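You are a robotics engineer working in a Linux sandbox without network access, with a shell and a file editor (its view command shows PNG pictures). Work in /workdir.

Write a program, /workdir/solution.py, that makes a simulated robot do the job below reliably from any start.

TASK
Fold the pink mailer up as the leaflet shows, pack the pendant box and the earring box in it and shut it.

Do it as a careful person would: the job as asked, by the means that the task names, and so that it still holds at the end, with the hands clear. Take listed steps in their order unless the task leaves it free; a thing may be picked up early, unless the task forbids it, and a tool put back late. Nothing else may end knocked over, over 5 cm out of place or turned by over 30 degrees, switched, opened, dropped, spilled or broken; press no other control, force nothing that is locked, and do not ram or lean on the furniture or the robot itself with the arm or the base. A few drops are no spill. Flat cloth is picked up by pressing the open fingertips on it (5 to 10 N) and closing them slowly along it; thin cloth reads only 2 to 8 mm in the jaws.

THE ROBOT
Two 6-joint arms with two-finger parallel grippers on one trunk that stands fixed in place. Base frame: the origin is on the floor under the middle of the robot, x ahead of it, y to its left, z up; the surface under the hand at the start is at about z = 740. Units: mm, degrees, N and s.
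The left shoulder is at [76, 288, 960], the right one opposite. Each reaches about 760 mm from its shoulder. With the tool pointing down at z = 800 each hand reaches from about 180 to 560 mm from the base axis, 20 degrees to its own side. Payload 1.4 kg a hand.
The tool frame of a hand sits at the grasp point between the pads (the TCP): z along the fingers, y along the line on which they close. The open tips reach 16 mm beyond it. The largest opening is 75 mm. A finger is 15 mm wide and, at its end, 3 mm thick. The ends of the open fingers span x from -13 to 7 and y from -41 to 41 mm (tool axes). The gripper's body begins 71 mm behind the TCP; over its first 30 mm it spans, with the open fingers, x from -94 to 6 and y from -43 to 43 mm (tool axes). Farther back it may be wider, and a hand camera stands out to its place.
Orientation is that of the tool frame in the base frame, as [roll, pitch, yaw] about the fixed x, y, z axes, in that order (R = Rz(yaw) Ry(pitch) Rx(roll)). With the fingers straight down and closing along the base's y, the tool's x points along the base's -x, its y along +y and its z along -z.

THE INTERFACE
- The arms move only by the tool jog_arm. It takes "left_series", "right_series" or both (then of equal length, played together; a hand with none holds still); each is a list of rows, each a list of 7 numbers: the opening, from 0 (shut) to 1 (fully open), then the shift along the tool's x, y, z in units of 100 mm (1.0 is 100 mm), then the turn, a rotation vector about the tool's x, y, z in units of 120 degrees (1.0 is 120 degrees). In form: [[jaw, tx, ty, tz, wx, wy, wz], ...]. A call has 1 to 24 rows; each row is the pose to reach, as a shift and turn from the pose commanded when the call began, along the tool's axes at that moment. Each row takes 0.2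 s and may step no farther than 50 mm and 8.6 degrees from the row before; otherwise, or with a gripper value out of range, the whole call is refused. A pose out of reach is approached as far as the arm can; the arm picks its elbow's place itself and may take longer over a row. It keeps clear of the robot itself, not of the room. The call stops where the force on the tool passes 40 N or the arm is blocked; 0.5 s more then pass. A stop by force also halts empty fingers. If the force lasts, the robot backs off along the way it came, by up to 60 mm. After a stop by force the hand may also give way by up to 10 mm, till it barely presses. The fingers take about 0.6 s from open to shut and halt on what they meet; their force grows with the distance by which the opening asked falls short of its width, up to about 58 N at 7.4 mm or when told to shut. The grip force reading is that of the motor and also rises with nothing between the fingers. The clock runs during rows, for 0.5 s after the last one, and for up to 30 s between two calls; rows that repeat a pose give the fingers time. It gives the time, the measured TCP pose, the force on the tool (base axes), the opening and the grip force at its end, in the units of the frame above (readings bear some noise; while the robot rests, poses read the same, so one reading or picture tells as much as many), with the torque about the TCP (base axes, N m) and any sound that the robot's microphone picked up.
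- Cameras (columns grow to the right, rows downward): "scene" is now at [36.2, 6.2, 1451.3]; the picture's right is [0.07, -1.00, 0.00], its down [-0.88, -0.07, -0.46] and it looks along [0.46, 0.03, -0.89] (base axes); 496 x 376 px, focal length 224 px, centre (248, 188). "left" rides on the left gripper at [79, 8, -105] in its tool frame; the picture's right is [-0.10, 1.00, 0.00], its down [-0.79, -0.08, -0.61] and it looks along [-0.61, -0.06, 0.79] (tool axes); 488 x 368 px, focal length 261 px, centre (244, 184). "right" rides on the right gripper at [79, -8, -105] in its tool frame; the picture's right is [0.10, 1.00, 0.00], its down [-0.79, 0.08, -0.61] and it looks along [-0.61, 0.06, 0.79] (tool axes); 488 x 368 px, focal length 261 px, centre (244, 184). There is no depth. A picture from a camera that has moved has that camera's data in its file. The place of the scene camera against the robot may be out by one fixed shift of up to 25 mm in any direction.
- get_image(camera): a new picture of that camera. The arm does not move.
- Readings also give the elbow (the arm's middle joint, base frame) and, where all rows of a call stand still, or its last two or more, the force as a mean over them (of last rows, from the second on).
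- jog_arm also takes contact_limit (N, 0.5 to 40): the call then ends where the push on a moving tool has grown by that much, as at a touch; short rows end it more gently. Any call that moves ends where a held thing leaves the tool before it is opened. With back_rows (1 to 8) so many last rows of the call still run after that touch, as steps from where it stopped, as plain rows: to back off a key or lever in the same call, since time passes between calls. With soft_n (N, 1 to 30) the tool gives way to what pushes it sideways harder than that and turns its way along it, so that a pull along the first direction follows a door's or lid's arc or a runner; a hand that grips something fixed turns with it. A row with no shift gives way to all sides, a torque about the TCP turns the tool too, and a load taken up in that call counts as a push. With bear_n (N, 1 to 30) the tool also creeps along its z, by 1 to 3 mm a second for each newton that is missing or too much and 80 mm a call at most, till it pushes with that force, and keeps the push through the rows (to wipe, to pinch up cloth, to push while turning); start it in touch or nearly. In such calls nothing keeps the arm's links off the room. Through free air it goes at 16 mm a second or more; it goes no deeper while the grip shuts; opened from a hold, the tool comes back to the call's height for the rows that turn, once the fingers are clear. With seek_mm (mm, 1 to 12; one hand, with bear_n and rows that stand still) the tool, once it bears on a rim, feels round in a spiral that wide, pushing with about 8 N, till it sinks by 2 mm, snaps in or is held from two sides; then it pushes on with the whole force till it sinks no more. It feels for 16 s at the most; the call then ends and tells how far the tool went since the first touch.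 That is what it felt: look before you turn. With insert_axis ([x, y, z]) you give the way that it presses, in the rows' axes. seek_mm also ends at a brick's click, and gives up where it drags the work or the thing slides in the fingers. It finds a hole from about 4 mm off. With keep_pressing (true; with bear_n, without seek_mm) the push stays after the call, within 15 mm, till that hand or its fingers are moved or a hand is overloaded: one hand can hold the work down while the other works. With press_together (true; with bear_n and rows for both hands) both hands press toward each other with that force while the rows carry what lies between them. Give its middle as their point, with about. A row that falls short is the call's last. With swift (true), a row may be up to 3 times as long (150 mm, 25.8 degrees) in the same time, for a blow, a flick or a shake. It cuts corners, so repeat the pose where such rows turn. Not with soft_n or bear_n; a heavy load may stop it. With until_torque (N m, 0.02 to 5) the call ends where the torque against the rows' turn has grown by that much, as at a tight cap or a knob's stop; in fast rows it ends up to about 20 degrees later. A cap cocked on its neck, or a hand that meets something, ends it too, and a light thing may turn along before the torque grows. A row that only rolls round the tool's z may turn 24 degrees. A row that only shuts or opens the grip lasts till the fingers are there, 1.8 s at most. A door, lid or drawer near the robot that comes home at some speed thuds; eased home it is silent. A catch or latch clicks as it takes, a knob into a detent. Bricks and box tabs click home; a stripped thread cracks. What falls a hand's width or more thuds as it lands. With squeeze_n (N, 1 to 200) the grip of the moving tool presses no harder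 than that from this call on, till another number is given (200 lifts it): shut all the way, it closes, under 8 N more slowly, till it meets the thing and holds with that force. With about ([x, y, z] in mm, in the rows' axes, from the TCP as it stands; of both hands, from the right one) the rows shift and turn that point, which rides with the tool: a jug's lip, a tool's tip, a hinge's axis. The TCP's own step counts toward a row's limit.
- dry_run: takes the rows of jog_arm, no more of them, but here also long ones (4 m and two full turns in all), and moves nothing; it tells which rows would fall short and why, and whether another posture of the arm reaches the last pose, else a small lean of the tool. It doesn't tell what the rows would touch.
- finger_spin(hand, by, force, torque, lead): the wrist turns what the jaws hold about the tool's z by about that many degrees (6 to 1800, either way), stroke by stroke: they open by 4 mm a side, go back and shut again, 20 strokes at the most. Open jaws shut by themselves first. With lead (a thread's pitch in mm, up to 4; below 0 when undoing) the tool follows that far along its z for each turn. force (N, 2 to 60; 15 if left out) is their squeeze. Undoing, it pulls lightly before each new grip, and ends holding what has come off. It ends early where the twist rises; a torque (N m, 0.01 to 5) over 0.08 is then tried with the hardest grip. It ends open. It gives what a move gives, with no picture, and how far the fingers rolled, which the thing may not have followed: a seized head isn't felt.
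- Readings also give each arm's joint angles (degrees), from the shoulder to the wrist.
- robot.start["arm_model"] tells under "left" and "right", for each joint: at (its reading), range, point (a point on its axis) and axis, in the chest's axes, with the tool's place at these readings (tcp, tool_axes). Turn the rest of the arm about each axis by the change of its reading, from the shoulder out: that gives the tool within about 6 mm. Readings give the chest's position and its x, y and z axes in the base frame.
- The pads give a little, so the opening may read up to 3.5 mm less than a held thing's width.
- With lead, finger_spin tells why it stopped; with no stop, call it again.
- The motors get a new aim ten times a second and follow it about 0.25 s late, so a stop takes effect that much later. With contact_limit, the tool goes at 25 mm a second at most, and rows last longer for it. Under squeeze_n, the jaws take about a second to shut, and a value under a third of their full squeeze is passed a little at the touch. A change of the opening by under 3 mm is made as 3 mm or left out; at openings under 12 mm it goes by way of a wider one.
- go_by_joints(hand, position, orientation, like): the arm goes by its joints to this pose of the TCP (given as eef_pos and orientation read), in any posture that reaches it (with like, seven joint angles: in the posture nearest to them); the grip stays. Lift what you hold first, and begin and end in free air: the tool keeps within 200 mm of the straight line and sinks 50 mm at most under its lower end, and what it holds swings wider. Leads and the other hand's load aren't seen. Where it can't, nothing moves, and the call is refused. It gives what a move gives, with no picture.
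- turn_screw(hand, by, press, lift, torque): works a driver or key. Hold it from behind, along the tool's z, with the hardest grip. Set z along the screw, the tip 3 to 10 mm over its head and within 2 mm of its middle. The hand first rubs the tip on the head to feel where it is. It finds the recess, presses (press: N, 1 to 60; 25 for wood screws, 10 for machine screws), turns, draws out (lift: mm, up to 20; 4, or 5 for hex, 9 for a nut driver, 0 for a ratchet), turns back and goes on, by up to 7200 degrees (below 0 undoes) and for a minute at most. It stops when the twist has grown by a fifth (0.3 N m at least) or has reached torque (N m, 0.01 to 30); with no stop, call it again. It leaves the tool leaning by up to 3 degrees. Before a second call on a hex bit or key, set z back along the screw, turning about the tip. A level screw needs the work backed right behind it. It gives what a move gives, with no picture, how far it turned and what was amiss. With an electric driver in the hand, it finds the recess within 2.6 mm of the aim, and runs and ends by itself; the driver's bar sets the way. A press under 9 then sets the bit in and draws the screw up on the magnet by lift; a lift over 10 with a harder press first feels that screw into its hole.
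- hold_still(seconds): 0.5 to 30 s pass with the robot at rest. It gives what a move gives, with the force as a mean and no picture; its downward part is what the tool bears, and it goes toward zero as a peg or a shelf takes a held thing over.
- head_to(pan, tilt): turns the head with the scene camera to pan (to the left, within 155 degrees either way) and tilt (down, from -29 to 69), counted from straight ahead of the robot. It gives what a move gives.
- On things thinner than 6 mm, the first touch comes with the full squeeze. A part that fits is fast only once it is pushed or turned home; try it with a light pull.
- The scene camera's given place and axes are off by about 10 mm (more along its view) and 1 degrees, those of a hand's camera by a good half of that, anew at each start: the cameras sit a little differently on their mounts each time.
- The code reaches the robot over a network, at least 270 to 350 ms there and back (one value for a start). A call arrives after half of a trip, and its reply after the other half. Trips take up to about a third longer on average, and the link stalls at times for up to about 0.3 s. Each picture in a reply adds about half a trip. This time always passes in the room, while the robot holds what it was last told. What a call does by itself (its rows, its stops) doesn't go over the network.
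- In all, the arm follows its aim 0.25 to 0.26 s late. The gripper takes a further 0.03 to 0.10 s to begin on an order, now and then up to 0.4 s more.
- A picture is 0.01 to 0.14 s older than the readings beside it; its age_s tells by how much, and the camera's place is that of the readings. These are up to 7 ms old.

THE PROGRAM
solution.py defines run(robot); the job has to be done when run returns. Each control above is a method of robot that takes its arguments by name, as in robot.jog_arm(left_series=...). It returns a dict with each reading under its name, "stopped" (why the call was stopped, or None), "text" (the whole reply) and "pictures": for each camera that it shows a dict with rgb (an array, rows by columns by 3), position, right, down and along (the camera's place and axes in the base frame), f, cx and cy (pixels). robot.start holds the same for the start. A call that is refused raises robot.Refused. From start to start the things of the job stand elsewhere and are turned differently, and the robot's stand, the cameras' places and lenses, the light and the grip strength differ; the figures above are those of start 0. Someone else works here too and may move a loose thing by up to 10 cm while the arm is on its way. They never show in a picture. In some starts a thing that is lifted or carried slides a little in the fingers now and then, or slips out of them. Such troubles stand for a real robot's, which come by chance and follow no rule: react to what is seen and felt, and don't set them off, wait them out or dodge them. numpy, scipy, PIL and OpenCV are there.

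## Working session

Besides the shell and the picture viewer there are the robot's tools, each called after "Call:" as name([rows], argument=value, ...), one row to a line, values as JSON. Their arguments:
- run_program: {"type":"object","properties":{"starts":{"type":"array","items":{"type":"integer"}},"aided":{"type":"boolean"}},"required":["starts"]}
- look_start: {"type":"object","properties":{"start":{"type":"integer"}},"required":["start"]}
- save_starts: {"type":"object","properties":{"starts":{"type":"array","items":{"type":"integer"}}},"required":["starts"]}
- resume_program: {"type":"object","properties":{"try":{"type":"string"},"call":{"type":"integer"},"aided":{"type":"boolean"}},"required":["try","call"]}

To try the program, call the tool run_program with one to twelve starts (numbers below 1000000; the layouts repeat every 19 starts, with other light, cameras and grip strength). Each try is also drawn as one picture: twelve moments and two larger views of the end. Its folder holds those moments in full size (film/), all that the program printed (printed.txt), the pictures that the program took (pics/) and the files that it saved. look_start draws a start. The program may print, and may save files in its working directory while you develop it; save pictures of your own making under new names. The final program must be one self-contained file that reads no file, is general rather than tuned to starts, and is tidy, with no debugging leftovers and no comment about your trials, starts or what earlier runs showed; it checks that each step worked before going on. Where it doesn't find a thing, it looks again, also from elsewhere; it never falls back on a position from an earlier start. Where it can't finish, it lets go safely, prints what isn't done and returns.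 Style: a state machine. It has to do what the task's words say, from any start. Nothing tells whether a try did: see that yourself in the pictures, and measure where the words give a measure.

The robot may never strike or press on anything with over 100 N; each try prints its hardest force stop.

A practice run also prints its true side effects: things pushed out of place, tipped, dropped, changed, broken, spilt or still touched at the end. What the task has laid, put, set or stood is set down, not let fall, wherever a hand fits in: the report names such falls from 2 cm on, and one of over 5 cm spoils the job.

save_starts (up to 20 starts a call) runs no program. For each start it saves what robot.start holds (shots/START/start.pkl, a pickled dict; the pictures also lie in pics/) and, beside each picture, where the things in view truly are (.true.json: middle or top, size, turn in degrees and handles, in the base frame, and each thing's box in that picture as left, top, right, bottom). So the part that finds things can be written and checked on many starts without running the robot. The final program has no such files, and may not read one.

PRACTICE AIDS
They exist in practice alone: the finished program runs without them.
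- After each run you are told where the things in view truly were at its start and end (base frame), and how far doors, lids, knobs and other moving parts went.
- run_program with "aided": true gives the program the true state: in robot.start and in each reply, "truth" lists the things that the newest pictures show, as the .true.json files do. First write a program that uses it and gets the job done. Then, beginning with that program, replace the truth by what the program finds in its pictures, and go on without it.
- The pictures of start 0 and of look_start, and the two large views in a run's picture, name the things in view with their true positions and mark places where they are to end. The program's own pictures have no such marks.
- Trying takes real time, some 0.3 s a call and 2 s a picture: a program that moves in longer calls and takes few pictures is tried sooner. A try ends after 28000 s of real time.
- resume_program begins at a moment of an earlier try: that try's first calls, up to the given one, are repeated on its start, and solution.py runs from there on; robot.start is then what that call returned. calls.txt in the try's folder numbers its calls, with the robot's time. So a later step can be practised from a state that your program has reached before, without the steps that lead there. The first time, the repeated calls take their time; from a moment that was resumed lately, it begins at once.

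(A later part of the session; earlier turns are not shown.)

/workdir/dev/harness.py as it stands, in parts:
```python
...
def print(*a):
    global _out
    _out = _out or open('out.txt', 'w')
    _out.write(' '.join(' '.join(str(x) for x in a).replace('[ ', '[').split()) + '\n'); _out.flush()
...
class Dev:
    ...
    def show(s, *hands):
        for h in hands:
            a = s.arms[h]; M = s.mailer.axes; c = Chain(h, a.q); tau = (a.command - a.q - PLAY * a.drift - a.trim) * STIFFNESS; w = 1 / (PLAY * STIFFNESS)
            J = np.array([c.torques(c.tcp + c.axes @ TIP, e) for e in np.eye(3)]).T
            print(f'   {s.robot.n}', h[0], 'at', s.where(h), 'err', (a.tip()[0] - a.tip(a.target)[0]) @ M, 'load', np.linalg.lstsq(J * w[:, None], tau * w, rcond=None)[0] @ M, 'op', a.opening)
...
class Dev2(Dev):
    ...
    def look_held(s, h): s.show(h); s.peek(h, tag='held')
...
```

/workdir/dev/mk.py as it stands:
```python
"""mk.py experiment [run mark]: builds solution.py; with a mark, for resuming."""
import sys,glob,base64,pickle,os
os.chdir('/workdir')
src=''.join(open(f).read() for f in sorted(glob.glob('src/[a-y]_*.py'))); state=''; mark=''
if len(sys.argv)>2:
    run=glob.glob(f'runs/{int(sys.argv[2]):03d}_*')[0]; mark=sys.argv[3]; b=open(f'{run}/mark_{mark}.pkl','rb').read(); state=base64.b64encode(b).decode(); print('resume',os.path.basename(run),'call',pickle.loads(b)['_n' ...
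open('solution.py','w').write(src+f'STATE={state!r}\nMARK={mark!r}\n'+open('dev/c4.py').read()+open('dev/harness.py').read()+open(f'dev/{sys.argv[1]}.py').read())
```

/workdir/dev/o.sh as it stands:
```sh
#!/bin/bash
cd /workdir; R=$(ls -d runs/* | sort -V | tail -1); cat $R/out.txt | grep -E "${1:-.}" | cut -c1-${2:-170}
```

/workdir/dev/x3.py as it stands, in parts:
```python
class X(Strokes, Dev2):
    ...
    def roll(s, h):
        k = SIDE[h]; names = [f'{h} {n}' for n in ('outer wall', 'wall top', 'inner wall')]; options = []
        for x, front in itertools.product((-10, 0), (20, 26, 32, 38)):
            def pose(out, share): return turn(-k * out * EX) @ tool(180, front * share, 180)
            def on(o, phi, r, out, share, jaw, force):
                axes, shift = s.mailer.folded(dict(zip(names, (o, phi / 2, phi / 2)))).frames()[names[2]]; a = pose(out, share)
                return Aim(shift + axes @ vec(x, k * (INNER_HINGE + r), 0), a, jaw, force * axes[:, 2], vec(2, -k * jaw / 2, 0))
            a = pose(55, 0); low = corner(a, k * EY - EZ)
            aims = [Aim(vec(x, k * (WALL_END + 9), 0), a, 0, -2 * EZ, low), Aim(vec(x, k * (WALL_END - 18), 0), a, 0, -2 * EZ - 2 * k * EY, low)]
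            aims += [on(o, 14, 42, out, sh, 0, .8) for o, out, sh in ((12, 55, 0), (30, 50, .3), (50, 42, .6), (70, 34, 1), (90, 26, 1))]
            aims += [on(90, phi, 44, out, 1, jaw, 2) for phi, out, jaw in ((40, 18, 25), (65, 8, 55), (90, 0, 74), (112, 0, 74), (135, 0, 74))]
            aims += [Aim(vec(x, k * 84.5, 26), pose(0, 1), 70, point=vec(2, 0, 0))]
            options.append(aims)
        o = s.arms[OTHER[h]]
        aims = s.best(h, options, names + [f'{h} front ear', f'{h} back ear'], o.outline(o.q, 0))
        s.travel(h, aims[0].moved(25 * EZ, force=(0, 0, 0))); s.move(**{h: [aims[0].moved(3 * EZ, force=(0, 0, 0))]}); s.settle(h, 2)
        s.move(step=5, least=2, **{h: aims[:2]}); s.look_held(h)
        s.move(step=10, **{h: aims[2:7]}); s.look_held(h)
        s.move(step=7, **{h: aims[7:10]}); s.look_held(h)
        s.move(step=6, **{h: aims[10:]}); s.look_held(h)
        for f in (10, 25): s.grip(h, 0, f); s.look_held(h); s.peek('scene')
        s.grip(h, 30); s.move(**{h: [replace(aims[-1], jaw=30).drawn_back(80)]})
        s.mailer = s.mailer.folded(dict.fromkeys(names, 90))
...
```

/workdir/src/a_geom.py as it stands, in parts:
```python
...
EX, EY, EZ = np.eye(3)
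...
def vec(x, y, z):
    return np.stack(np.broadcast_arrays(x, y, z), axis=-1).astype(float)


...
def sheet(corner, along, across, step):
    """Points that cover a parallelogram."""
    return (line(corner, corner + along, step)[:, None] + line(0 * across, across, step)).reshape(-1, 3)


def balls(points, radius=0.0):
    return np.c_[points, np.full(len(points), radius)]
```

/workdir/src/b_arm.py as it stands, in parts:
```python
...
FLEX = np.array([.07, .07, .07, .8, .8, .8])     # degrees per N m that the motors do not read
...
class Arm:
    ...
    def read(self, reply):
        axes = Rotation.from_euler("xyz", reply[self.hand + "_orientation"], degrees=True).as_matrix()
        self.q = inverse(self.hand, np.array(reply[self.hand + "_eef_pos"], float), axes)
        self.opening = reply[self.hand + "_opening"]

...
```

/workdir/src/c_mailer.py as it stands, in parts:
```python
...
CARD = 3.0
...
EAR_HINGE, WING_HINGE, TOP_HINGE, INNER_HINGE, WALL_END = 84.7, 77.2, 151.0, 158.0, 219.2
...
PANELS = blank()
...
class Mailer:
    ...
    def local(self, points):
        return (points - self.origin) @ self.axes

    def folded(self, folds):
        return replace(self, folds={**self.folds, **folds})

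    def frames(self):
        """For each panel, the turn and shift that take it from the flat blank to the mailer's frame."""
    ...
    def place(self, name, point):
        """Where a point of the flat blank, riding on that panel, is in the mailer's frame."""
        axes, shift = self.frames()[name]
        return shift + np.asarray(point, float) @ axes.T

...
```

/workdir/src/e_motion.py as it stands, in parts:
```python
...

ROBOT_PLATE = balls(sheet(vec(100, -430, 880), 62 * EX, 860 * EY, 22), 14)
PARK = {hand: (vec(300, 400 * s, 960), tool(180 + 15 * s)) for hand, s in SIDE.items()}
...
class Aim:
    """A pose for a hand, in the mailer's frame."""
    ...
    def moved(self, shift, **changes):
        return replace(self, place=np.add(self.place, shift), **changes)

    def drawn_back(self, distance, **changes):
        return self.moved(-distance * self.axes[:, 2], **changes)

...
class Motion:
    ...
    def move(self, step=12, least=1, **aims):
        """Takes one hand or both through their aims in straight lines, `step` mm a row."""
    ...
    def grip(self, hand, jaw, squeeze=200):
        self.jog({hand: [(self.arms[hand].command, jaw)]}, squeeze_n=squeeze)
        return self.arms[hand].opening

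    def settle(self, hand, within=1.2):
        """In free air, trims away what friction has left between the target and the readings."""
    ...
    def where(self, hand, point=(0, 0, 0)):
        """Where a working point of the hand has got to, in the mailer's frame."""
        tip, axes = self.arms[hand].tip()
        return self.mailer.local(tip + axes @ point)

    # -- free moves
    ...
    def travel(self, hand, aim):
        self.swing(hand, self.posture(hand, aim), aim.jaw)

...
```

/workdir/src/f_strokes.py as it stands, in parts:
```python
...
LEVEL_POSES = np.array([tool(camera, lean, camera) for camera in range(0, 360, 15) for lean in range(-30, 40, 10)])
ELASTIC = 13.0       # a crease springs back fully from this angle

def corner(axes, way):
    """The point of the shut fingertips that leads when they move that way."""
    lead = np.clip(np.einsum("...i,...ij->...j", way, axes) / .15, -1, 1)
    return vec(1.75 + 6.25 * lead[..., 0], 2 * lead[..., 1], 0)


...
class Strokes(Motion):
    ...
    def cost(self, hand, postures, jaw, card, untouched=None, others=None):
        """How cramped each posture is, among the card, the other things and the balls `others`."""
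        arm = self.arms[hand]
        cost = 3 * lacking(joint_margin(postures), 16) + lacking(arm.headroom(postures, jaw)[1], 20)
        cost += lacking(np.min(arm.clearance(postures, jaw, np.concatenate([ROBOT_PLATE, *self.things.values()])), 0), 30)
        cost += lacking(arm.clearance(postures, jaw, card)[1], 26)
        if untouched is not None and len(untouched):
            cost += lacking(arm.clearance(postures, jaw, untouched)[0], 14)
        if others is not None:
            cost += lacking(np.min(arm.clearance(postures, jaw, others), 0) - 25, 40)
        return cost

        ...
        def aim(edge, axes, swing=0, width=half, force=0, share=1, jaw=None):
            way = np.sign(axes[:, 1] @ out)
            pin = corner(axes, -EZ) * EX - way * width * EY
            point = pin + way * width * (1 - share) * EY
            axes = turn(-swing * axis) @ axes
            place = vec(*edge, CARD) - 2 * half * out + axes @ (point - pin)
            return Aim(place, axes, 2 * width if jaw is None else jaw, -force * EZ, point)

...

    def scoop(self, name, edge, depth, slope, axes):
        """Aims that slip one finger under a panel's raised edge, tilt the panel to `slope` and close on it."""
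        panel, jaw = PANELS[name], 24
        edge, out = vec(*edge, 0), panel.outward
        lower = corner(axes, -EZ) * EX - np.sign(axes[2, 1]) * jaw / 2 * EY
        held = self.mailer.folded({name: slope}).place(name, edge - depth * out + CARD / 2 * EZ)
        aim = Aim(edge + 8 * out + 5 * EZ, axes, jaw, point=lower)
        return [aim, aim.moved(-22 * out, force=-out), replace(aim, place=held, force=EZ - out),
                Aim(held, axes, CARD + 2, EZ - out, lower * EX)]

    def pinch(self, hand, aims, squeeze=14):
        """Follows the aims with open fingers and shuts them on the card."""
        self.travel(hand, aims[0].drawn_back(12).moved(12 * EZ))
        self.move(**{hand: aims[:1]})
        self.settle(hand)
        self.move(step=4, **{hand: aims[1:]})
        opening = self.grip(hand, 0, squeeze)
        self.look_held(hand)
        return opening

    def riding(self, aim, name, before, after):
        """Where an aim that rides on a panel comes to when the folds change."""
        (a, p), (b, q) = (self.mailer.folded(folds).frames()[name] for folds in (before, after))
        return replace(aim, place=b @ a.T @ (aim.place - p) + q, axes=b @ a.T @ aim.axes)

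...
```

Call:
run_program(starts=[4], aided=true)

```text
start 4: the program ran to its end; ended at 10 s after 17 calls; force stops 0; side effects: none; picture: runs/036_start4/film.png
truly, at the start (base frame, mm): pink mailer middle [424.0, -25.0, 741.0], turned -105.0 degrees; pendant box middle [517.0, -282.0, 757.0], turned -56.0 degrees; pink mailer inside top [428.0, -26.0, 743.0], turned -105.0 degrees; earring box middle [430.0, -341.0, 757.0], turned -56.0 degrees; pink mailer left inner wall middle [472.0, 158.0, 741.0], turned to 0.0 degrees (shut 90.0, open 0.0); pink mailer left front ear middle [370.0, 101.0, 741.0], turned to -0.0 degrees (shut 90.0, open 0.0); pink mailer left wall top middle [463.0, 125.0, 741.0], turned to 0.0 degrees (shut 90.0, open 0.0); pink mailer left outer wall middle [454.0, 91.0, 741.0], turned to -0.0 degrees (shut 90.0, open 0.0); order board middle [476.0, -310.0, 744.0], turned -56.0 degrees; pink mailer right inner wall middle [376.0, -208.0, 741.0], turned to 0.0 degrees (shut 90.0, open 0.0); pink mailer right wall top middle [384.0, -175.0, 741.0], turned to 0.0 degrees (shut 90.0, open 0.0); pink mailer front wall middle [341.0, -3.0, 741.0], turned to 0.0 degrees (shut 90.0, open 0.0)
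truly, at the end (base frame, mm): pink mailer middle [424.0, -25.0, 741.0], turned -105.0 degrees; pendant box middle [517.0, -282.0, 757.0], turned -56.0 degrees; pink mailer inside top [428.0, -26.0, 743.0], turned -105.0 degrees; earring box middle [430.0, -341.0, 757.0], turned -56.0 degrees; order board middle [476.0, -310.0, 744.0], turned -56.0 degrees; pink mailer right inner wall middle [376.0, -208.0, 741.0], turned to 0.0 degrees (shut 90.0, open 0.0); pink mailer right wall top middle [384.0, -175.0, 741.0], turned to 0.0 degrees (shut 90.0, open 0.0); pink mailer right outer wall middle [393.0, -141.0, 741.0], turned to -0.0 degrees (shut 90.0, open 0.0); pink mailer right front ear middle [315.0, -109.0, 741.0], turned to -0.0 degrees (shut 90.0, open 0.0); pink mailer left inner wall middle [472.0, 158.0, 741.0], turned to 0.0 degrees (shut 90.0, open 0.0); pink mailer right back ear middle [477.0, -152.0, 741.0], turned to 0.0 degrees (shut 90.0, open 0.0); pink mailer left front ear middle [370.0, 101.0, 741.0], turned to -0.0 degrees (shut 90.0, open 0.0); pink mailer left wall top middle [463.0, 125.0, 741.0], turned to 0.0 degrees (shut 90.0, open 0.0); pink mailer left outer wall middle [454.0, 91.0, 741.0], turned to -0.0 degrees (shut 90.0, open 0.0); pink mailer right lid wing middle [562.0, -165.0, 741.0], turned to 0.0 degrees (shut 90.0, open 0.0)
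truly, parts that move: pink mailer left inner wall turns from 90 (shut) to 0 (open) degrees: 0 at the start, 0 to 0 on the way, 0 at the end; pink mailer left front ear turns from 90 (shut) to 0 (open) degrees: -0 at the start, -0 to -0 on the way, -0 at the end; pink mailer left wall top turns from 90 (shut) to 0 (open) degrees: 0 at the start, 0 to 0 on the way, 0 at the end; pink mailer left outer wall turns from 90 (shut) to 0 (open) degrees: -0 at the start, -0 to -0 on the way, -0 at the end; pink mailer right inner wall turns from 90 (shut) to 0 (open) degrees: 0 at the start, 0 to 0 on the way, 0 at the end; pink mailer right wall top turns from 90 (shut) to 0 (open) degrees: 0 at the start, 0 to 0 on the way, 0 at the end; pink mailer front wall turns from 90 (shut) to 0 (open) degrees: 0 at the start, 0 to 0 on the way, 0 at the end; pink mailer right outer wall turns from 90 (shut) to 0 (open) degrees: -0 at the start, -0 to -0 on the way, -0 at the end
```

```bash
cd /workdir; dev/o.sh . 200
```

```text
100 750 (173, 52, 251) x 302 meet the robot's body clear [76.5 35.9] cam [192.5 26.9 816.9] wrist [297.5 -42.3 873.6] knuckle [258.5 -84.6 920.1]
100 770 (173, 52, 251) x 302 meet the robot's body clear [75.5 18. ] cam [192.5 26.8 837. ] wrist [297.4 -42.4 893.7] knuckle [258.4 -84.7 940.1]
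100 800 (173, 52, 251) x 299 meet the robot's body clear [73.3 -6.6] cam [189.3 26.7 867. ] wrist [294.3 -42.5 923.7] knuckle [255.5 -85.2 970. ]
100 750 (180, 50, 270) x 270 meet the robot's body clear [86. 19.4] cam [189.2 7.3 833.3] wrist [313.8 -37.8 871.8] knuckle [279.3 -73.4 926.7]
0 750 (180, 0, 0) every row is in reach
0 780 (180, 0, 0) every row is in reach
0 820 (180, 0, 0) every row is in reach
-200 750 (180, 0, 0) x 190 meet the robot's body clear [26. -28.1] cam [108.1 -199.3 874.5] wrist [232.8 -199.5 933.5] knuckle [232.4 -199.8 1007.4]
-200 750 (180, 30, 180) x 326 meet the robot's body clear [90.5 19.6] cam [195.5 -198.5 816.6] wrist [272.8 -199.3 930.9] knuckle [240.8 -214.4 995.8]
-200 750 (270, 30, 180) x 260 meet the robot's body clear [57.6 -40.6] cam [199.2 -281.6 857.8] wrist [169.7 -157. 908.9] knuckle [154.2 -177.1 978.4]
-200 750 (270, 50, 180) x 337 meet the robot's body clear [113.6 -13.5] cam [243.2 -281.7 830.7] wrist [198.3 -157. 868.8] knuckle [164.8 -191.7 924.9]
-100 750 (270, 50, 220) x 289 meet the robot's body clear [15.4 -35.3] cam [233. -229.2 790.2] wrist [175.5 -152.9 889.6] knuckle [140.2 -197.9 936.6]
-100 790 (270, 60, 200) x 315 meet the robot's body clear [24.4 -35.3] cam [228.7 -212.6 828.5] wrist [160.6 -113.2 895.6] knuckle [132.4 -165.6 939.6]
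-240 750 (180, 50, 270) x 269 meet the robot's body clear [85. 19.4] cam [186.9 -334.8 831.6] wrist [311.7 -379.9 869.3] knuckle [335.4 -387.4 939. ]
-240 800 (180, 45, 180) x 337 meet the robot's body clear [76.3 6.6] cam [195. -238.6 830.1] wrist [239.5 -239.4 960.7] knuckle [190.3 -256. 1013.3]
```

```bash
cd /workdir; python3 - <<'E'
s=open('src/e_motion.py').read()
s=s.replace("ROBOT_PLATE = balls(sheet(vec(100, -430, 880), 62 * EX, 860 * EY, 22), 14)","""ROBOT_BODY = np.r_[balls(sheet(vec(100, -430, 880), 62 * EX, 860 * EY, 25), 14),
                   balls(sheet(vec(150, -430, 780), 70 * EZ, 860 * EY, 25), 23)]""")
s=s.replace("ROBOT_PLATE","ROBOT_BODY")
open('src/e_motion.py','w').write(s)
s=open('src/f_strokes.py').read()
s=s.replace("ROBOT_PLATE","ROBOT_BODY")
s=s.replace("""        aim = Aim(edge + 8 * out + 5 * EZ, axes, jaw, point=lower)
        return [aim, aim.moved(-22 * out, force=-out), replace(aim, place=held, force=EZ - out),""","""        aim = Aim(edge + 9 * out + 2 * EZ, axes, jaw, -2 * EZ, lower)
        return [aim, aim.moved(-24 * out, force=-2 * (out + EZ)), replace(aim, place=held, force=EZ - out),""")
s=s.replace("""        self.travel(hand, aims[0].drawn_back(12).moved(12 * EZ))
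        self.move(**{hand: aims[:1]})
        self.settle(hand)
        self.move(step=4, **{hand: aims[1:]})""","""        self.travel(hand, aims[0].moved(22 * EZ))
        self.move(**{hand: [aims[0].moved(3 * EZ, force=0 * EZ)]})
        self.settle(hand)
        self.move(step=4, least=2, **{hand: aims})""")
open('src/f_strokes.py','w').write(s)
E
sed -i 's/ROBOT_PLATE/ROBOT_BODY/' dev/design.py; python3 dev/mk.py x3 35 f1 && time python3 dev/fake.py && cat /tmp/out.txt | cut -c1-150 | grep -E "plan|Error|Trouble"
```

```text
resume 035_start4 call 102
fake end 42 calls 136 s
plan r cost 11.3 ['c180 l50 t270', 'c180 l50 t270', 'c180 l50 t270', 'c180 l50 t270', 'c170 l49 t270', 'c158 l46 t270', 'c145 l40 t275', 'c136 l33 t28
plan l cost 10.7 ['c180 l30 t180'] jm [39] [5. 20. 3.]
plan l cost 31.1 ['c90 l40 t90', 'c90 l40 t90'] jm [8 10] [-48. 45. 3.]
plan r cost [1.4 1.6 0.4 0.4 0. 0.1 1.3 1.3 1.6 3.2 4.2] ['c150 l46 t260', 'c150 l46 t260', 'c150 l46 t260', 'c150 l46 t260', 'c150 l46 t240', 'c150 l
plan r cost [0. 0. 0. 0.1 0.3 0.5 1. 1.6 1. 0.7 4. ] ['c285 l36 t260', 'c285 l36 t260', 'c285 l36 t260', 'c285 l36 t260', 'c270 l36 t260', 'c270 l36 t
plan r cost 29.3 ['c180 l55 t270', 'c180 l55 t270', 'c180 l55 t270', 'c175 l51 t255', 'c171 l47 t238', 'c168 l49 t216', 'c171 l45 t209', 'c174 l41 t20
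real	0m6.515s
user	0m5.669s
sys	0m1.035s
```

Call:
resume_program(try="035_start4", call=102, aided=true)

```text
start 4: the program ran to its end; ended at 256 s after 8 calls; force stops 1, the hardest at 40 N; side effects: mailer is still touched; mailer right front ear is still touched; picture: runs/037_start4/film.png
truly, at the start (base frame, mm): pink mailer middle [424.0, -25.0, 741.0], turned -105.0 degrees; pendant box middle [517.0, -282.0, 757.0], turned -56.0 degrees; pink mailer inside top [428.0, -26.0, 743.0], turned -105.0 degrees; earring box middle [430.0, -341.0, 757.0], turned -56.0 degrees; pink mailer left inner wall middle [472.0, 158.0, 741.0], turned to 0.0 degrees (shut 90.0, open 0.0); pink mailer left front ear middle [370.0, 101.0, 741.0], turned to -0.0 degrees (shut 90.0, open 0.0); pink mailer left wall top middle [463.0, 125.0, 741.0], turned to 0.0 degrees (shut 90.0, open 0.0); pink mailer left outer wall middle [454.0, 91.0, 741.0], turned to -0.0 degrees (shut 90.0, open 0.0); order board middle [476.0, -310.0, 744.0], turned -56.0 degrees; pink mailer right inner wall middle [376.0, -208.0, 741.0], turned to 0.0 degrees (shut 90.0, open 0.0); pink mailer right wall top middle [384.0, -175.0, 741.0], turned to 0.0 degrees (shut 90.0, open 0.0); pink mailer front wall middle [341.0, -3.0, 741.0], turned to 0.0 degrees (shut 90.0, open 0.0)
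truly, at the end (base frame, mm): pink mailer middle [412.0, 245.0, 742.0], turned -92.0 degrees; pink mailer right front ear middle [324.0, 140.0, 748.0], turned to 11.9 degrees (shut 90.0, open 0.0); pink mailer back wall middle [472.0, 243.0, 773.0], turned to 80.2 degrees (shut 90.0, open 0.0); pink mailer front wall middle [327.0, 248.0, 743.0], turned to 0.0 degrees (shut 90.0, open 0.0); pink mailer left outer wall middle [417.0, 365.0, 742.0], turned to 0.0 degrees (shut 90.0, open 0.0); pink mailer right outer wall middle [408.0, 125.0, 742.0], turned to 0.0 degrees (shut 90.0, open 0.0); pink mailer left back ear middle [483.0, 350.0, 770.0], turned to -18.5 degrees (shut 90.0, open 0.0); pink mailer lid middle [487.0, 242.0, 855.0], turned to 0.3 degrees (shut 90.0, open 0.0); pink mailer right inner wall middle [405.0, 56.0, 746.0], turned to 7.6 degrees (shut 90.0, open 0.0); pink mailer left front ear middle [332.0, 357.0, 743.0], turned to 0.1 degrees (shut 90.0, open 0.0); pink mailer left wall top middle [418.0, 400.0, 742.0], turned to 0.1 degrees (shut 90.0, open 0.0); pink mailer right back ear middle [475.0, 135.0, 770.0], turned to -18.5 degrees (shut 90.0, open 0.0); pink mailer left lid wing middle [483.0, 341.0, 857.0], turned to 20.3 degrees (shut 90.0, open 0.0); pink mailer right lid wing middle [483.0, 142.0, 855.0], turned to 0.1 degrees (shut 90.0, open 0.0); pink mailer left inner wall middle [419.0, 434.0, 742.0], turned to -0.0 degrees (shut 90.0, open 0.0); pink mailer tuck flap middle [501.0, 242.0, 934.0], turned to 0.3 degrees (shut 90.0, open 0.0)
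truly, parts that move: pink mailer left inner wall turns from 90 (shut) to 0 (open) degrees: 0 at the start, 0 to 0 on the way, -0 at the end; pink mailer left front ear turns from 90 (shut) to 0 (open) degrees: -0 at the start, -0 to 0.1 on the way, 0.1 at the end; pink mailer left wall top turns from 90 (shut) to 0 (open) degrees: 0 at the start, 0 to 0.1 on the way, 0.1 at the end; pink mailer left outer wall turns from 90 (shut) to 0 (open) degrees: -0 at the start, -0 to 0.2 on the way, 0 at the end; pink mailer right inner wall turns from 90 (shut) to 0 (open) degrees: 0 at the start, -0.1 to 26.3 on the way, 7.6 at the end; pink mailer right wall top turns from 90 (shut) to 0 (open) degrees: 0 at the start, -0.8 to 4.7 on the way, -0.1 at the end; pink mailer front wall turns from 90 (shut) to 0 (open) degrees: 0 at the start, 0 to 0.1 on the way, 0 at the end; pink mailer right outer wall turns from 90 (shut) to 0 (open) degrees: 0 at the start, -0.2 to 0.1 on the way, 0 at the end
FAILED e 453, in take
    raise Trouble(f"an arm stopped: {reply['stopped'] or 'it fell short of its aim'}")
<run_path>.Trouble: an arm stopped: stopped in row 11 (right hand): the force on the tool passed its limit at 40 N (the readings are from after the stop); the commanded pose is now the measured one
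```

```bash
cd /workdir; dev/o.sh "^[^p]" 200
```

```text
TEXT 110 stopped in row 11 (right hand): the force on the tool passed its limit at 40 N (the readings are from after the stop); the commanded pose is now the measured one None []
^^^^^^^^^^^^^^^^^^^^^^^^^^^^^^^^^^^^^^^^^^^^^^^^^^^^^^^^^^^^^^^^^^^^^^^^^^^^^^^^^^^^^^^^^^^^^^ File "solution.py", line 909, in lift s.pinch(h, aims[:4], squeeze) ~~~~~~~^^^^^^^^^^^^^^^^^^^^^^ File "s
```

```bash
cd /workdir; python3 - <<'E'
s=open('src/e_motion.py').read()
s=s.replace("""        tip, axes = self.arms[hand].tip()
        return self.mailer.local(tip + axes @ point)
""","""        arm = self.arms[hand]
        tip, axes = arm.tip(arm.q - FLEX * arm.push)
        return self.mailer.local(tip + axes @ point)
""")
open('src/e_motion.py','w').write(s)
s=open('src/f_strokes.py').read()
a=s.index("    def scoop("); b=s.index("    def riding(")
s=s[:a]+'''    def scoop(self, name, edge, depth, slope, axes):
        """Aims that slip one finger under a panel's raised edge, tilt the panel to `slope` and close on it."""
        jaw, edge, out = 24, vec(*edge, 0), PANELS[name].outward
        lower = corner(axes, -EZ) * EX - np.sign(axes[2, 1]) * jaw / 2 * EY
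        held = self.mailer.folded({name: slope}).place(name, edge - depth * out + CARD / 2 * EZ)
        aim = Aim(edge + 7 * out + FINGER * abs(axes[2, 1]) * EZ, axes, jaw, point=lower)
        return [aim, aim.moved(-13 * out + 1.5 * EZ), replace(aim, place=held, force=EZ - out),
                Aim(held, axes, CARD + 2, EZ - out, lower * EX)]

    def slip_under(self, hand, aims):
        """Feels for the table at the first aim, and goes through the others from just above it."""
        self.travel(hand, aims[0].moved(25 * EZ))
        self.move(**{hand: [aims[0].moved(5 * EZ)]})
        self.settle(hand)
        self.move(least=4, **{hand: [aims[0].moved(-3 * EZ, force=-1.5 * EZ)]})
        shift = (self.where(hand, aims[0].point) - aims[0].place) * EZ
        print('   table at', shift)
        self.move(least=2, **{hand: [aims[0].moved(shift + 2 * EZ)]})
        self.settle(hand, 1)
        self.show(hand)
        self.move(step=4, least=2, **{hand: [aim.moved(shift) for aim in aims[1:]]})

'''+s[b:]
s=s.replace("ELASTIC = 13.0 ","FINGER = 3.0         # thickness of a fingertip\nELASTIC = 13.0 ")
open('src/f_strokes.py','w').write(s)
s=open('dev/x3.py').read()
s=s.replace("s.pinch(h, aims[:4], squeeze)","s.slip_under(h, aims[:4]); s.grip(h, 0, squeeze); s.look_held(h)")
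s=s.replace("""            a = pose(55, 0); low = corner(a, k * EY - EZ)
            aims = [Aim(vec(x, k * (WALL_END + 9), 0), a, 0, -2 * EZ, low), Aim(vec(x, k * (WALL_END - 18), 0), a, 0, -2 * EZ - 2 * k * EY, low)]
            aims += [on(o, 14, 42, out, sh, 0, .8) for o, out, sh in ((12, 55, 0),""","""            aims = s.scoop(names[2], (x, k * WALL_END), 20, 20, pose(52, 0))[:2]
            up = replace(aims[1], place=on(38, 14, 48, 0, 0, 0, 0).place)
            aims += [replace(aims[1], place=on(12, 14, 48, 0, 0, 0, 0).place), up, up.moved((0, 50 * k, 0)), Aim(vec(x, k * 235, 16), pose(52, 0))]
            aims += [on(o, 14, 42, out, sh, 0, .8) for o, out, sh in ((10, 52, 0),""")
a=s.index("        s.travel(h, aims[0].moved(25 * EZ, force=(0, 0, 0)))"); b=s.index("        for f in (10, 25)")
s=s[:a]+"""        s.slip_under(h, aims[:4]); s.look_held(h)
        s.move(step=10, **{h: aims[4:6]}); s.look_held(h)
        s.move(step=10, **{h: aims[6:11]}); s.look_held(h)
        s.move(step=7, **{h: aims[11:14]}); s.look_held(h)
        s.move(step=6, **{h: aims[14:]}); s.look_held(h)
"""+s[b:]
open('dev/x3.py','w').write(s)
E
python3 dev/mk.py x3 35 f1 && time python3 dev/fake.py && cat /tmp/out.txt | cut -c1-100 | grep -E "plan|Error|Trouble"
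```

```text
resume 035_start4 call 102
fake end 48 calls 149 s
plan r cost 11.9 ['c180 l50 t270', 'c180 l50 t270', 'c180 l50 t270', 'c180 l50 t270', 'c170 l49 t270
plan l cost 10.7 ['c180 l30 t180'] jm [39] [5. 20. 3.]
plan l cost 31.1 ['c90 l40 t90', 'c90 l40 t90'] jm [8 10] [-48. 45. 3.]
plan r cost [1.4 1.6 0.4 0.4 0. 0.1 1.3 1.3 1.6 3.2 4.2] ['c150 l46 t260', 'c150 l46 t260', 'c150 l4
plan r cost [0. 0. 0. 0.1 0.3 0.5 1. 1.6 1. 0.7 4. ] ['c285 l36 t260', 'c285 l36 t260', 'c285 l36 t2
plan r cost 27.8 ['c180 l52 t270', 'c180 l52 t270', 'c180 l52 t270', 'c180 l52 t270', 'c180 l52 t270
real	0m7.039s
user	0m6.062s
sys	0m1.124s
```

Call:
resume_program(try="035_start4", call=102, aided=true)

```text
start 4: the program ran to its end; ended at 417 s after 84 calls; force stops 0; side effects: mailer is still touched; mailer front is still touched; picture: runs/038_start4/film.png
truly, at the start (base frame, mm): pink mailer middle [424.0, -25.0, 741.0], turned -105.0 degrees; pendant box middle [517.0, -282.0, 757.0], turned -56.0 degrees; pink mailer inside top [428.0, -26.0, 743.0], turned -105.0 degrees; earring box middle [430.0, -341.0, 757.0], turned -56.0 degrees; pink mailer left inner wall middle [472.0, 158.0, 741.0], turned to 0.0 degrees (shut 90.0, open 0.0); pink mailer left front ear middle [370.0, 101.0, 741.0], turned to -0.0 degrees (shut 90.0, open 0.0); pink mailer left wall top middle [463.0, 125.0, 741.0], turned to 0.0 degrees (shut 90.0, open 0.0); pink mailer left outer wall middle [454.0, 91.0, 741.0], turned to -0.0 degrees (shut 90.0, open 0.0); order board middle [476.0, -310.0, 744.0], turned -56.0 degrees; pink mailer right inner wall middle [376.0, -208.0, 741.0], turned to 0.0 degrees (shut 90.0, open 0.0); pink mailer right wall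 top middle [384.0, -175.0, 741.0], turned to 0.0 degrees (shut 90.0, open 0.0); pink mailer front wall middle [341.0, -3.0, 741.0], turned to 0.0 degrees (shut 90.0, open 0.0)
truly, at the end (base frame, mm): pink mailer middle [403.0, 245.0, 741.0], turned -90.0 degrees; pendant box middle [517.0, -282.0, 757.0], turned -56.0 degrees; pink mailer inside top [407.0, 245.0, 743.0], turned -90.0 degrees; earring box middle [430.0, -341.0, 757.0], turned -56.0 degrees; pink mailer front wall middle [351.0, 246.0, 773.0], turned to 92.5 degrees (shut 90.0, open 0.0); pink mailer left front ear middle [351.0, 354.0, 772.0], turned to 0.1 degrees (shut 90.0, open 0.0); pink mailer left outer wall middle [404.0, 365.0, 742.0], turned to 0.1 degrees (shut 90.0, open 0.0); pink mailer back wall middle [464.0, 245.0, 772.0], turned to 76.8 degrees (shut 90.0, open 0.0); pink mailer left back ear middle [472.0, 353.0, 769.0], turned to -18.4 degrees (shut 90.0, open 0.0); pink mailer right front ear middle [374.0, 159.0, 771.0], turned to 87.4 degrees (shut 90.0, open 0.0); pink mailer left inner wall middle [404.0, 434.0, 742.0], turned to -0.1 degrees (shut 90.0, open 0.0); pink mailer right back ear middle [441.0, 158.0, 776.0], turned to 85.3 degrees (shut 90.0, open 0.0); pink mailer left lid wing middle [476.0, 344.0, 856.0], turned to 20.1 degrees (shut 90.0, open 0.0); pink mailer lid middle [483.0, 245.0, 854.0], turned to 0.1 degrees (shut 90.0, open 0.0); pink mailer right outer wall middle [403.0, 126.0, 745.0], turned to 6.0 degrees (shut 90.0, open 0.0); pink mailer right wall top middle [403.0, 91.0, 748.0], turned to -1.6 degrees (shut 90.0, open 0.0)
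truly, parts that move: pink mailer left inner wall turns from 90 (shut) to 0 (open) degrees: 0 at the start, -0.1 to 0 on the way, -0.1 at the end; pink mailer left front ear turns from 90 (shut) to 0 (open) degrees: -0 at the start, -0 to 0.1 on the way, 0.1 at the end; pink mailer left wall top turns from 90 (shut) to 0 (open) degrees: 0 at the start, 0 to 0.1 on the way, 0 at the end; pink mailer left outer wall turns from 90 (shut) to 0 (open) degrees: -0 at the start, -0 to 0.1 on the way, 0.1 at the end; pink mailer right inner wall turns from 90 (shut) to 0 (open) degrees: 0 at the start, 0 to 20.6 on the way, 20.6 at the end; pink mailer right wall top turns from 90 (shut) to 0 (open) degrees: 0 at the start, -1.7 to 8.8 on the way, -1.6 at the end; pink mailer front wall turns from 90 (shut) to 0 (open) degrees: 0 at the start, 0 to 92.6 on the way, 92.5 at the end; pink mailer right front ear turns from 90 (shut) to 0 (open) degrees: 6.9 at the start, 6.9 to 159.6 on the way, 87.4 at the end
```

```bash
cd /workdir; dev/o.sh "^[^p]" 200
```

```text
table at [-0. 0. -0.6]
114 r at [-102.2 -129.5 12.7] err [0.2 -0.1 -0.1] load [-0.1 -0.3 0.2] op 23.1
116 r at [-101.8 -92.9 8.7] err [0.8 0.7 2.4] load [-0.2 1.1 0.3] op 2.4
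#117 held true 410.9 244.1 -1.5 bw=80 lbe=-18 lw=20 rfe=39 rbe=-18 riw=8
118 r at [-77.5 -96.6 37.2] err [4.8 -0.8 -3.3] load [1.6 1.9 2.7] op 2.7
#120 true 410.9 244.3 -1.5 fw=45 bw=80 lbe=-18 lw=20 rfe=40 rbe=-18 riw=8
121 r at [-32.3 -91.3 52.4] err [11.6 4.1 3.2] load [1.2 1.7 -1.1] op 2.7
#123 true 410.9 244.4 -1.6 fw=91 bw=80 lbe=-18 lw=20 rfe=42 rbe=-18 riw=8
#129 true 411.0 244.3 -1.5 fw=47 bw=80 lbe=-18 lw=20 rfe=21 rbe=-18 riw=8
== mark f2 call 131 t=292
134 l at [-83.7 38.1 9.2] err [-3.5 -0.2 0.3] load [-0.3 0.1 -3.5] op 66.0
136 l at [-59.8 38.2 9. ] err [-7.7 -0. 0.1] load [1.1 -0.4 -4.8] op 2.4
137 l at [-59. 38.1 9.3] err [-7.9 1.9 -2.1] load [ 0.6 -0.5 -16.8] op 2.4
#139 true 402.7 245.0 -0.3 fw=92 bw=79 lbe=-18 lw=20 rfe=21 rbe=-18 riw=8
== mark clasp call 139 t=308
143 r at [41.8 -50. 16.6] err [0. -1.3 -2. ] load [0.5 -0.1 0.6] op 0.0
#145 held true 402.8 244.9 -0.3 fw=93 bw=77 lbe=-18 lw=20 rfe=21 rbe=159 riw=8
#148 true 402.8 244.9 -0.3 fw=93 bw=77 lbe=-18 lw=20 rfe=21 rbe=85 riw=8
152 r at [-30. -52. 23.3] err [0.1 0.1 -0.2] load [-1.3 -0.5 0.7] op 0.0
#154 held true 402.9 245.1 -0.4 fw=92 bw=77 lbe=-18 lw=20 rfe=160 rbe=85 riw=8
#157 true 402.9 245.1 -0.4 fw=92 bw=77 lbe=-18 lw=20 rfe=98 rbe=85 riw=8
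== mark ears call 158 t=364
table at [-0. 0. -0.]
162 r at [ 1.1 -219.1 14. ] err [-0.6 -0.2 0.3] load [0.2 0.3 -0.3] op 24.1
164 r at [ 1. -168.9 85.8] err [-0.7 -2.9 -5.7] load [0.3 0.8 0.8] op 24.1
#165 held true 403.0 245.0 -0.4 fw=92 bw=77 lbe=-18 lw=20 rfe=96 rbe=85 row=28 rwt=9 riw=19
166 r at [ -4.3 -236.6 13.9] err [-4.2 -1.6 -2.1] load [0.4 0.1 0.3] op 0.0
#167 held true 403.0 245.0 -0.3 fw=92 bw=77 lbe=-18 lw=20 rfe=94 rbe=85 row=7 riw=9
168 r at [-0. -75.2 116.1] err [-1.8 4.3 2.9] load [0.2 0.3 -0.4] op 0.0
#169 held true 403.3 245.6 -0.2 fw=92 bw=77 lbe=-18 lw=20 rfe=87 rbe=85 row=6 rwt=-2 riw=8
170 r at [-4.5 -83. 59.2] err [-6.8 -7.8 -13.9] load [0.5 0.3 -0.1] op 74.1
#171 held true 403.3 245.6 -0.2 fw=92 bw=77 lbe=-18 lw=20 rfe=87 rbe=85 row=6 rwt=-2 riw=21
172 r at [ 3.3 -84.1 27.3] err [1.7 0.5 0.3] load [-0.3 -0.1 0.1] op 71.1
#173 held true 403.3 245.5 -0.2 fw=92 bw=77 lbe=-18 lw=20 rfe=87 rbe=85 row=6 rwt=-2 riw=21
174 r at [ 3.4 -85.3 23.9] err [1.7 -0.7 -3.1] load [-0.5 -0.2 1.3] op 2.4
#175 held true 403.3 245.3 -0.2 fw=92 bw=77 lbe=-18 lw=20 rfe=89 rbe=85 row=6 rwt=-2 riw=21
#176 true 403.3 245.3 -0.2 fw=92 bw=77 lbe=-18 lw=20 rfe=89 rbe=85 row=6 rwt=-2 riw=21
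177 r at [ 2.3 -84.3 24.1] err [0.7 0.4 -2.9] load [-0.3 -0.3 1. ] op 2.4
#178 held true 403.3 245.3 -0.2 fw=92 bw=77 lbe=-18 lw=20 rfe=89 rbe=85 row=6 rwt=-2 riw=21
#179 true 403.3 245.3 -0.2 fw=92 bw=77 lbe=-18 lw=20 rfe=89 rbe=85 row=6 rwt=-2 riw=21
#183 true 403.4 245.4 -0.2 fw=92 bw=77 lbe=-18 lw=20 rfe=87 rbe=85 row=6 rwt=-2 riw=21
#186 true 403.2 245.3 -0.2 fw=92 bw=77 lbe=-18 lw=20 rfe=87 rbe=85 row=6 rwt=-2 riw=21
== mark w2 call 186 t=416
```

```bash
cd /workdir; python3 - <<'E'
s=open('dev/x3.py').read()
a=s.index("            def on(o, phi"); b=s.index("            options.append(aims)\n        o = s.arms")
s=s[:a]+"""            def on(o, phi, r, out, share, jaw, force, finger):
                axes, shift = s.mailer.folded(dict(zip(names, (o, phi / 2, phi / 2)))).frames()[names[2]]; a = pose(out, share)
                return Aim(shift + axes @ vec(x, k * (INNER_HINGE + r), 0), a, jaw, force * axes[:, 2], vec(2, finger * k * jaw / 2, 0))
            aims = s.scoop(names[2], (x, k * WALL_END), 20, 20, pose(52, 0))[:2]
            aims += [on(o, phi, 45, out, sh, 26, .8, 1) for o, phi, out, sh in ((0, 18, 52, 0), (12, 22, 52, 0), (30, 24, 50, .3), (50, 24, 44, .6), (70, 24, 36, 1), (90, 26, 28, 1))]
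            aims += [on(90, phi, 45, out, 1, jaw, 1.7, f) for phi, out, jaw, f in ((55, 22, 26, 1), (82, 18, 26, 1), (82, 16, 0, 1), (82, 0, 0, 1), (82, 0, 74, -1), (108, 0, 74, -1), (135, 0, 74, -1))]
            aims += [Aim(vec(x, k * 84.5, 26), pose(0, 1), 70, point=vec(2, 0, 0))]
"""+s[b:]
a=s.index("        s.slip_under(h, aims[:4]); s.look_held(h)\n        s.move(step=10, **{h: aims[4:6]})"); b=s.index("        for f in (10, 25)")
s=s[:a]+"""        s.slip_under(h, aims[:4]); s.look_held(h)
        s.move(step=10, **{h: aims[4:8]}); s.look_held(h)
        s.move(step=7, **{h: aims[8:10]}); s.look_held(h)
        s.move(step=4, least=3, **{h: aims[10:13]}); s.look_held(h)
        s.move(step=6, **{h: aims[13:]}); s.look_held(h)
"""+s[b:]
open('dev/x3.py','w').write(s)
E
python3 dev/mk.py x3 38 ears && time python3 dev/fake.py && cat /tmp/out.txt | cut -c1-100 | grep -E "plan|Error|Trouble"
```

```text
resume 038_start4 call 158
FAILED ~^^^^
  File "solution.py", line 943, in roll
    aims = s.best(h, options, names + [f'{h} front ear', f'{h} back ear'], o.outline(o.q, 0))
  File "solution.py", line 645, in best
    raise Trouble(f"the {hand} hand has no room for its stroke")
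sol.Trouble: the right hand has no room for its stroke

fake end 0 calls 0 s
real	0m0.805s
user	0m0.790s
sys	0m0.130s
```

Call:
resume_program(try="038_start4", call=158, aided=true)

```text
start 4: the program ran to its end; ended at 364 s after 0 calls; force stops 0; side effects: mailer is still touched; mailer front is still touched; picture: runs/039_start4/film.png
truly, at the start (base frame, mm): pink mailer middle [424.0, -25.0, 741.0], turned -105.0 degrees; pendant box middle [517.0, -282.0, 757.0], turned -56.0 degrees; pink mailer inside top [428.0, -26.0, 743.0], turned -105.0 degrees; earring box middle [430.0, -341.0, 757.0], turned -56.0 degrees; pink mailer left inner wall middle [472.0, 158.0, 741.0], turned to 0.0 degrees (shut 90.0, open 0.0); pink mailer left front ear middle [370.0, 101.0, 741.0], turned to -0.0 degrees (shut 90.0, open 0.0); pink mailer left wall top middle [463.0, 125.0, 741.0], turned to 0.0 degrees (shut 90.0, open 0.0); pink mailer left outer wall middle [454.0, 91.0, 741.0], turned to -0.0 degrees (shut 90.0, open 0.0); order board middle [476.0, -310.0, 744.0], turned -56.0 degrees; pink mailer right inner wall middle [376.0, -208.0, 741.0], turned to 0.0 degrees (shut 90.0, open 0.0); pink mailer right wall top middle [384.0, -175.0, 741.0], turned to 0.0 degrees (shut 90.0, open 0.0); pink mailer front wall middle [341.0, -3.0, 741.0], turned to 0.0 degrees (shut 90.0, open 0.0)
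truly, at the end (base frame, mm): pink mailer middle [403.0, 245.0, 741.0], turned -90.0 degrees; pendant box middle [517.0, -282.0, 757.0], turned -56.0 degrees; pink mailer inside top [407.0, 245.0, 743.0], turned -90.0 degrees; earring box middle [430.0, -341.0, 757.0], turned -56.0 degrees; pink mailer front wall middle [350.0, 245.0, 773.0], turned to 92.5 degrees (shut 90.0, open 0.0); pink mailer back wall middle [464.0, 245.0, 772.0], turned to 76.8 degrees (shut 90.0, open 0.0); pink mailer left back ear middle [472.0, 352.0, 769.0], turned to -18.4 degrees (shut 90.0, open 0.0); pink mailer right front ear middle [374.0, 163.0, 771.0], turned to 97.1 degrees (shut 90.0, open 0.0); pink mailer left inner wall middle [404.0, 434.0, 742.0], turned to -0.0 degrees (shut 90.0, open 0.0); pink mailer right back ear middle [440.0, 158.0, 776.0], turned to 85.3 degrees (shut 90.0, open 0.0); pink mailer left lid wing middle [476.0, 344.0, 856.0], turned to 20.2 degrees (shut 90.0, open 0.0); pink mailer lid middle [483.0, 245.0, 854.0], turned to 0.2 degrees (shut 90.0, open 0.0); pink mailer right outer wall middle [402.0, 125.0, 742.0], turned to 0.0 degrees (shut 90.0, open 0.0); pink mailer right wall top middle [402.0, 90.0, 742.0], turned to -0.1 degrees (shut 90.0, open 0.0); pink mailer right lid wing middle [483.0, 145.0, 854.0], turned to 0.1 degrees (shut 90.0, open 0.0); pink mailer tuck flap middle [501.0, 245.0, 932.0], turned to 0.2 degrees (shut 90.0, open 0.0)
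truly, parts that move: pink mailer left inner wall turns from 90 (shut) to 0 (open) degrees: 0 at the start, 0 to 0 on the way, -0 at the end; pink mailer left front ear turns from 90 (shut) to 0 (open) degrees: -0 at the start, -0 to 0.1 on the way, 0.1 at the end; pink mailer left wall top turns from 90 (shut) to 0 (open) degrees: 0 at the start, 0 to 0.1 on the way, 0 at the end; pink mailer left outer wall turns from 90 (shut) to 0 (open) degrees: -0 at the start, -0 to 0.1 on the way, 0.1 at the end; pink mailer right inner wall turns from 90 (shut) to 0 (open) degrees: 0 at the start, 0 to 7.7 on the way, 7.7 at the end; pink mailer right wall top turns from 90 (shut) to 0 (open) degrees: 0 at the start, -0.1 to 0 on the way, -0.1 at the end; pink mailer front wall turns from 90 (shut) to 0 (open) degrees: 0 at the start, 0 to 92.6 on the way, 92.5 at the end; pink mailer right front ear turns from 90 (shut) to 0 (open) degrees: 6.9 at the start, 6.9 to 159.6 on the way, 97.1 at the end
FAILED  File "solution.py", line 943, in roll
    aims = s.best(h, options, names + [f'{h} front ear', f'{h} back ear'], o.outline(o.q, 0))
  File "solution.py", line 645, in best
    raise Trouble(f"the {hand} hand has no room for its stroke")
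<run_path>.Trouble: the right hand has no room for its stroke
```

```bash
cd /workdir; dev/o.sh "^[^p]" 200
```

```text
Traceback (most recent call last): File "solution.py", line 881, in launch try: body(job) ~~~~^^^^^ File "solution.py", line 997, in body s.roll(Rr); s.see({}, (Rr, 'scene')); s.park(Rr); s.see({}, (R
```

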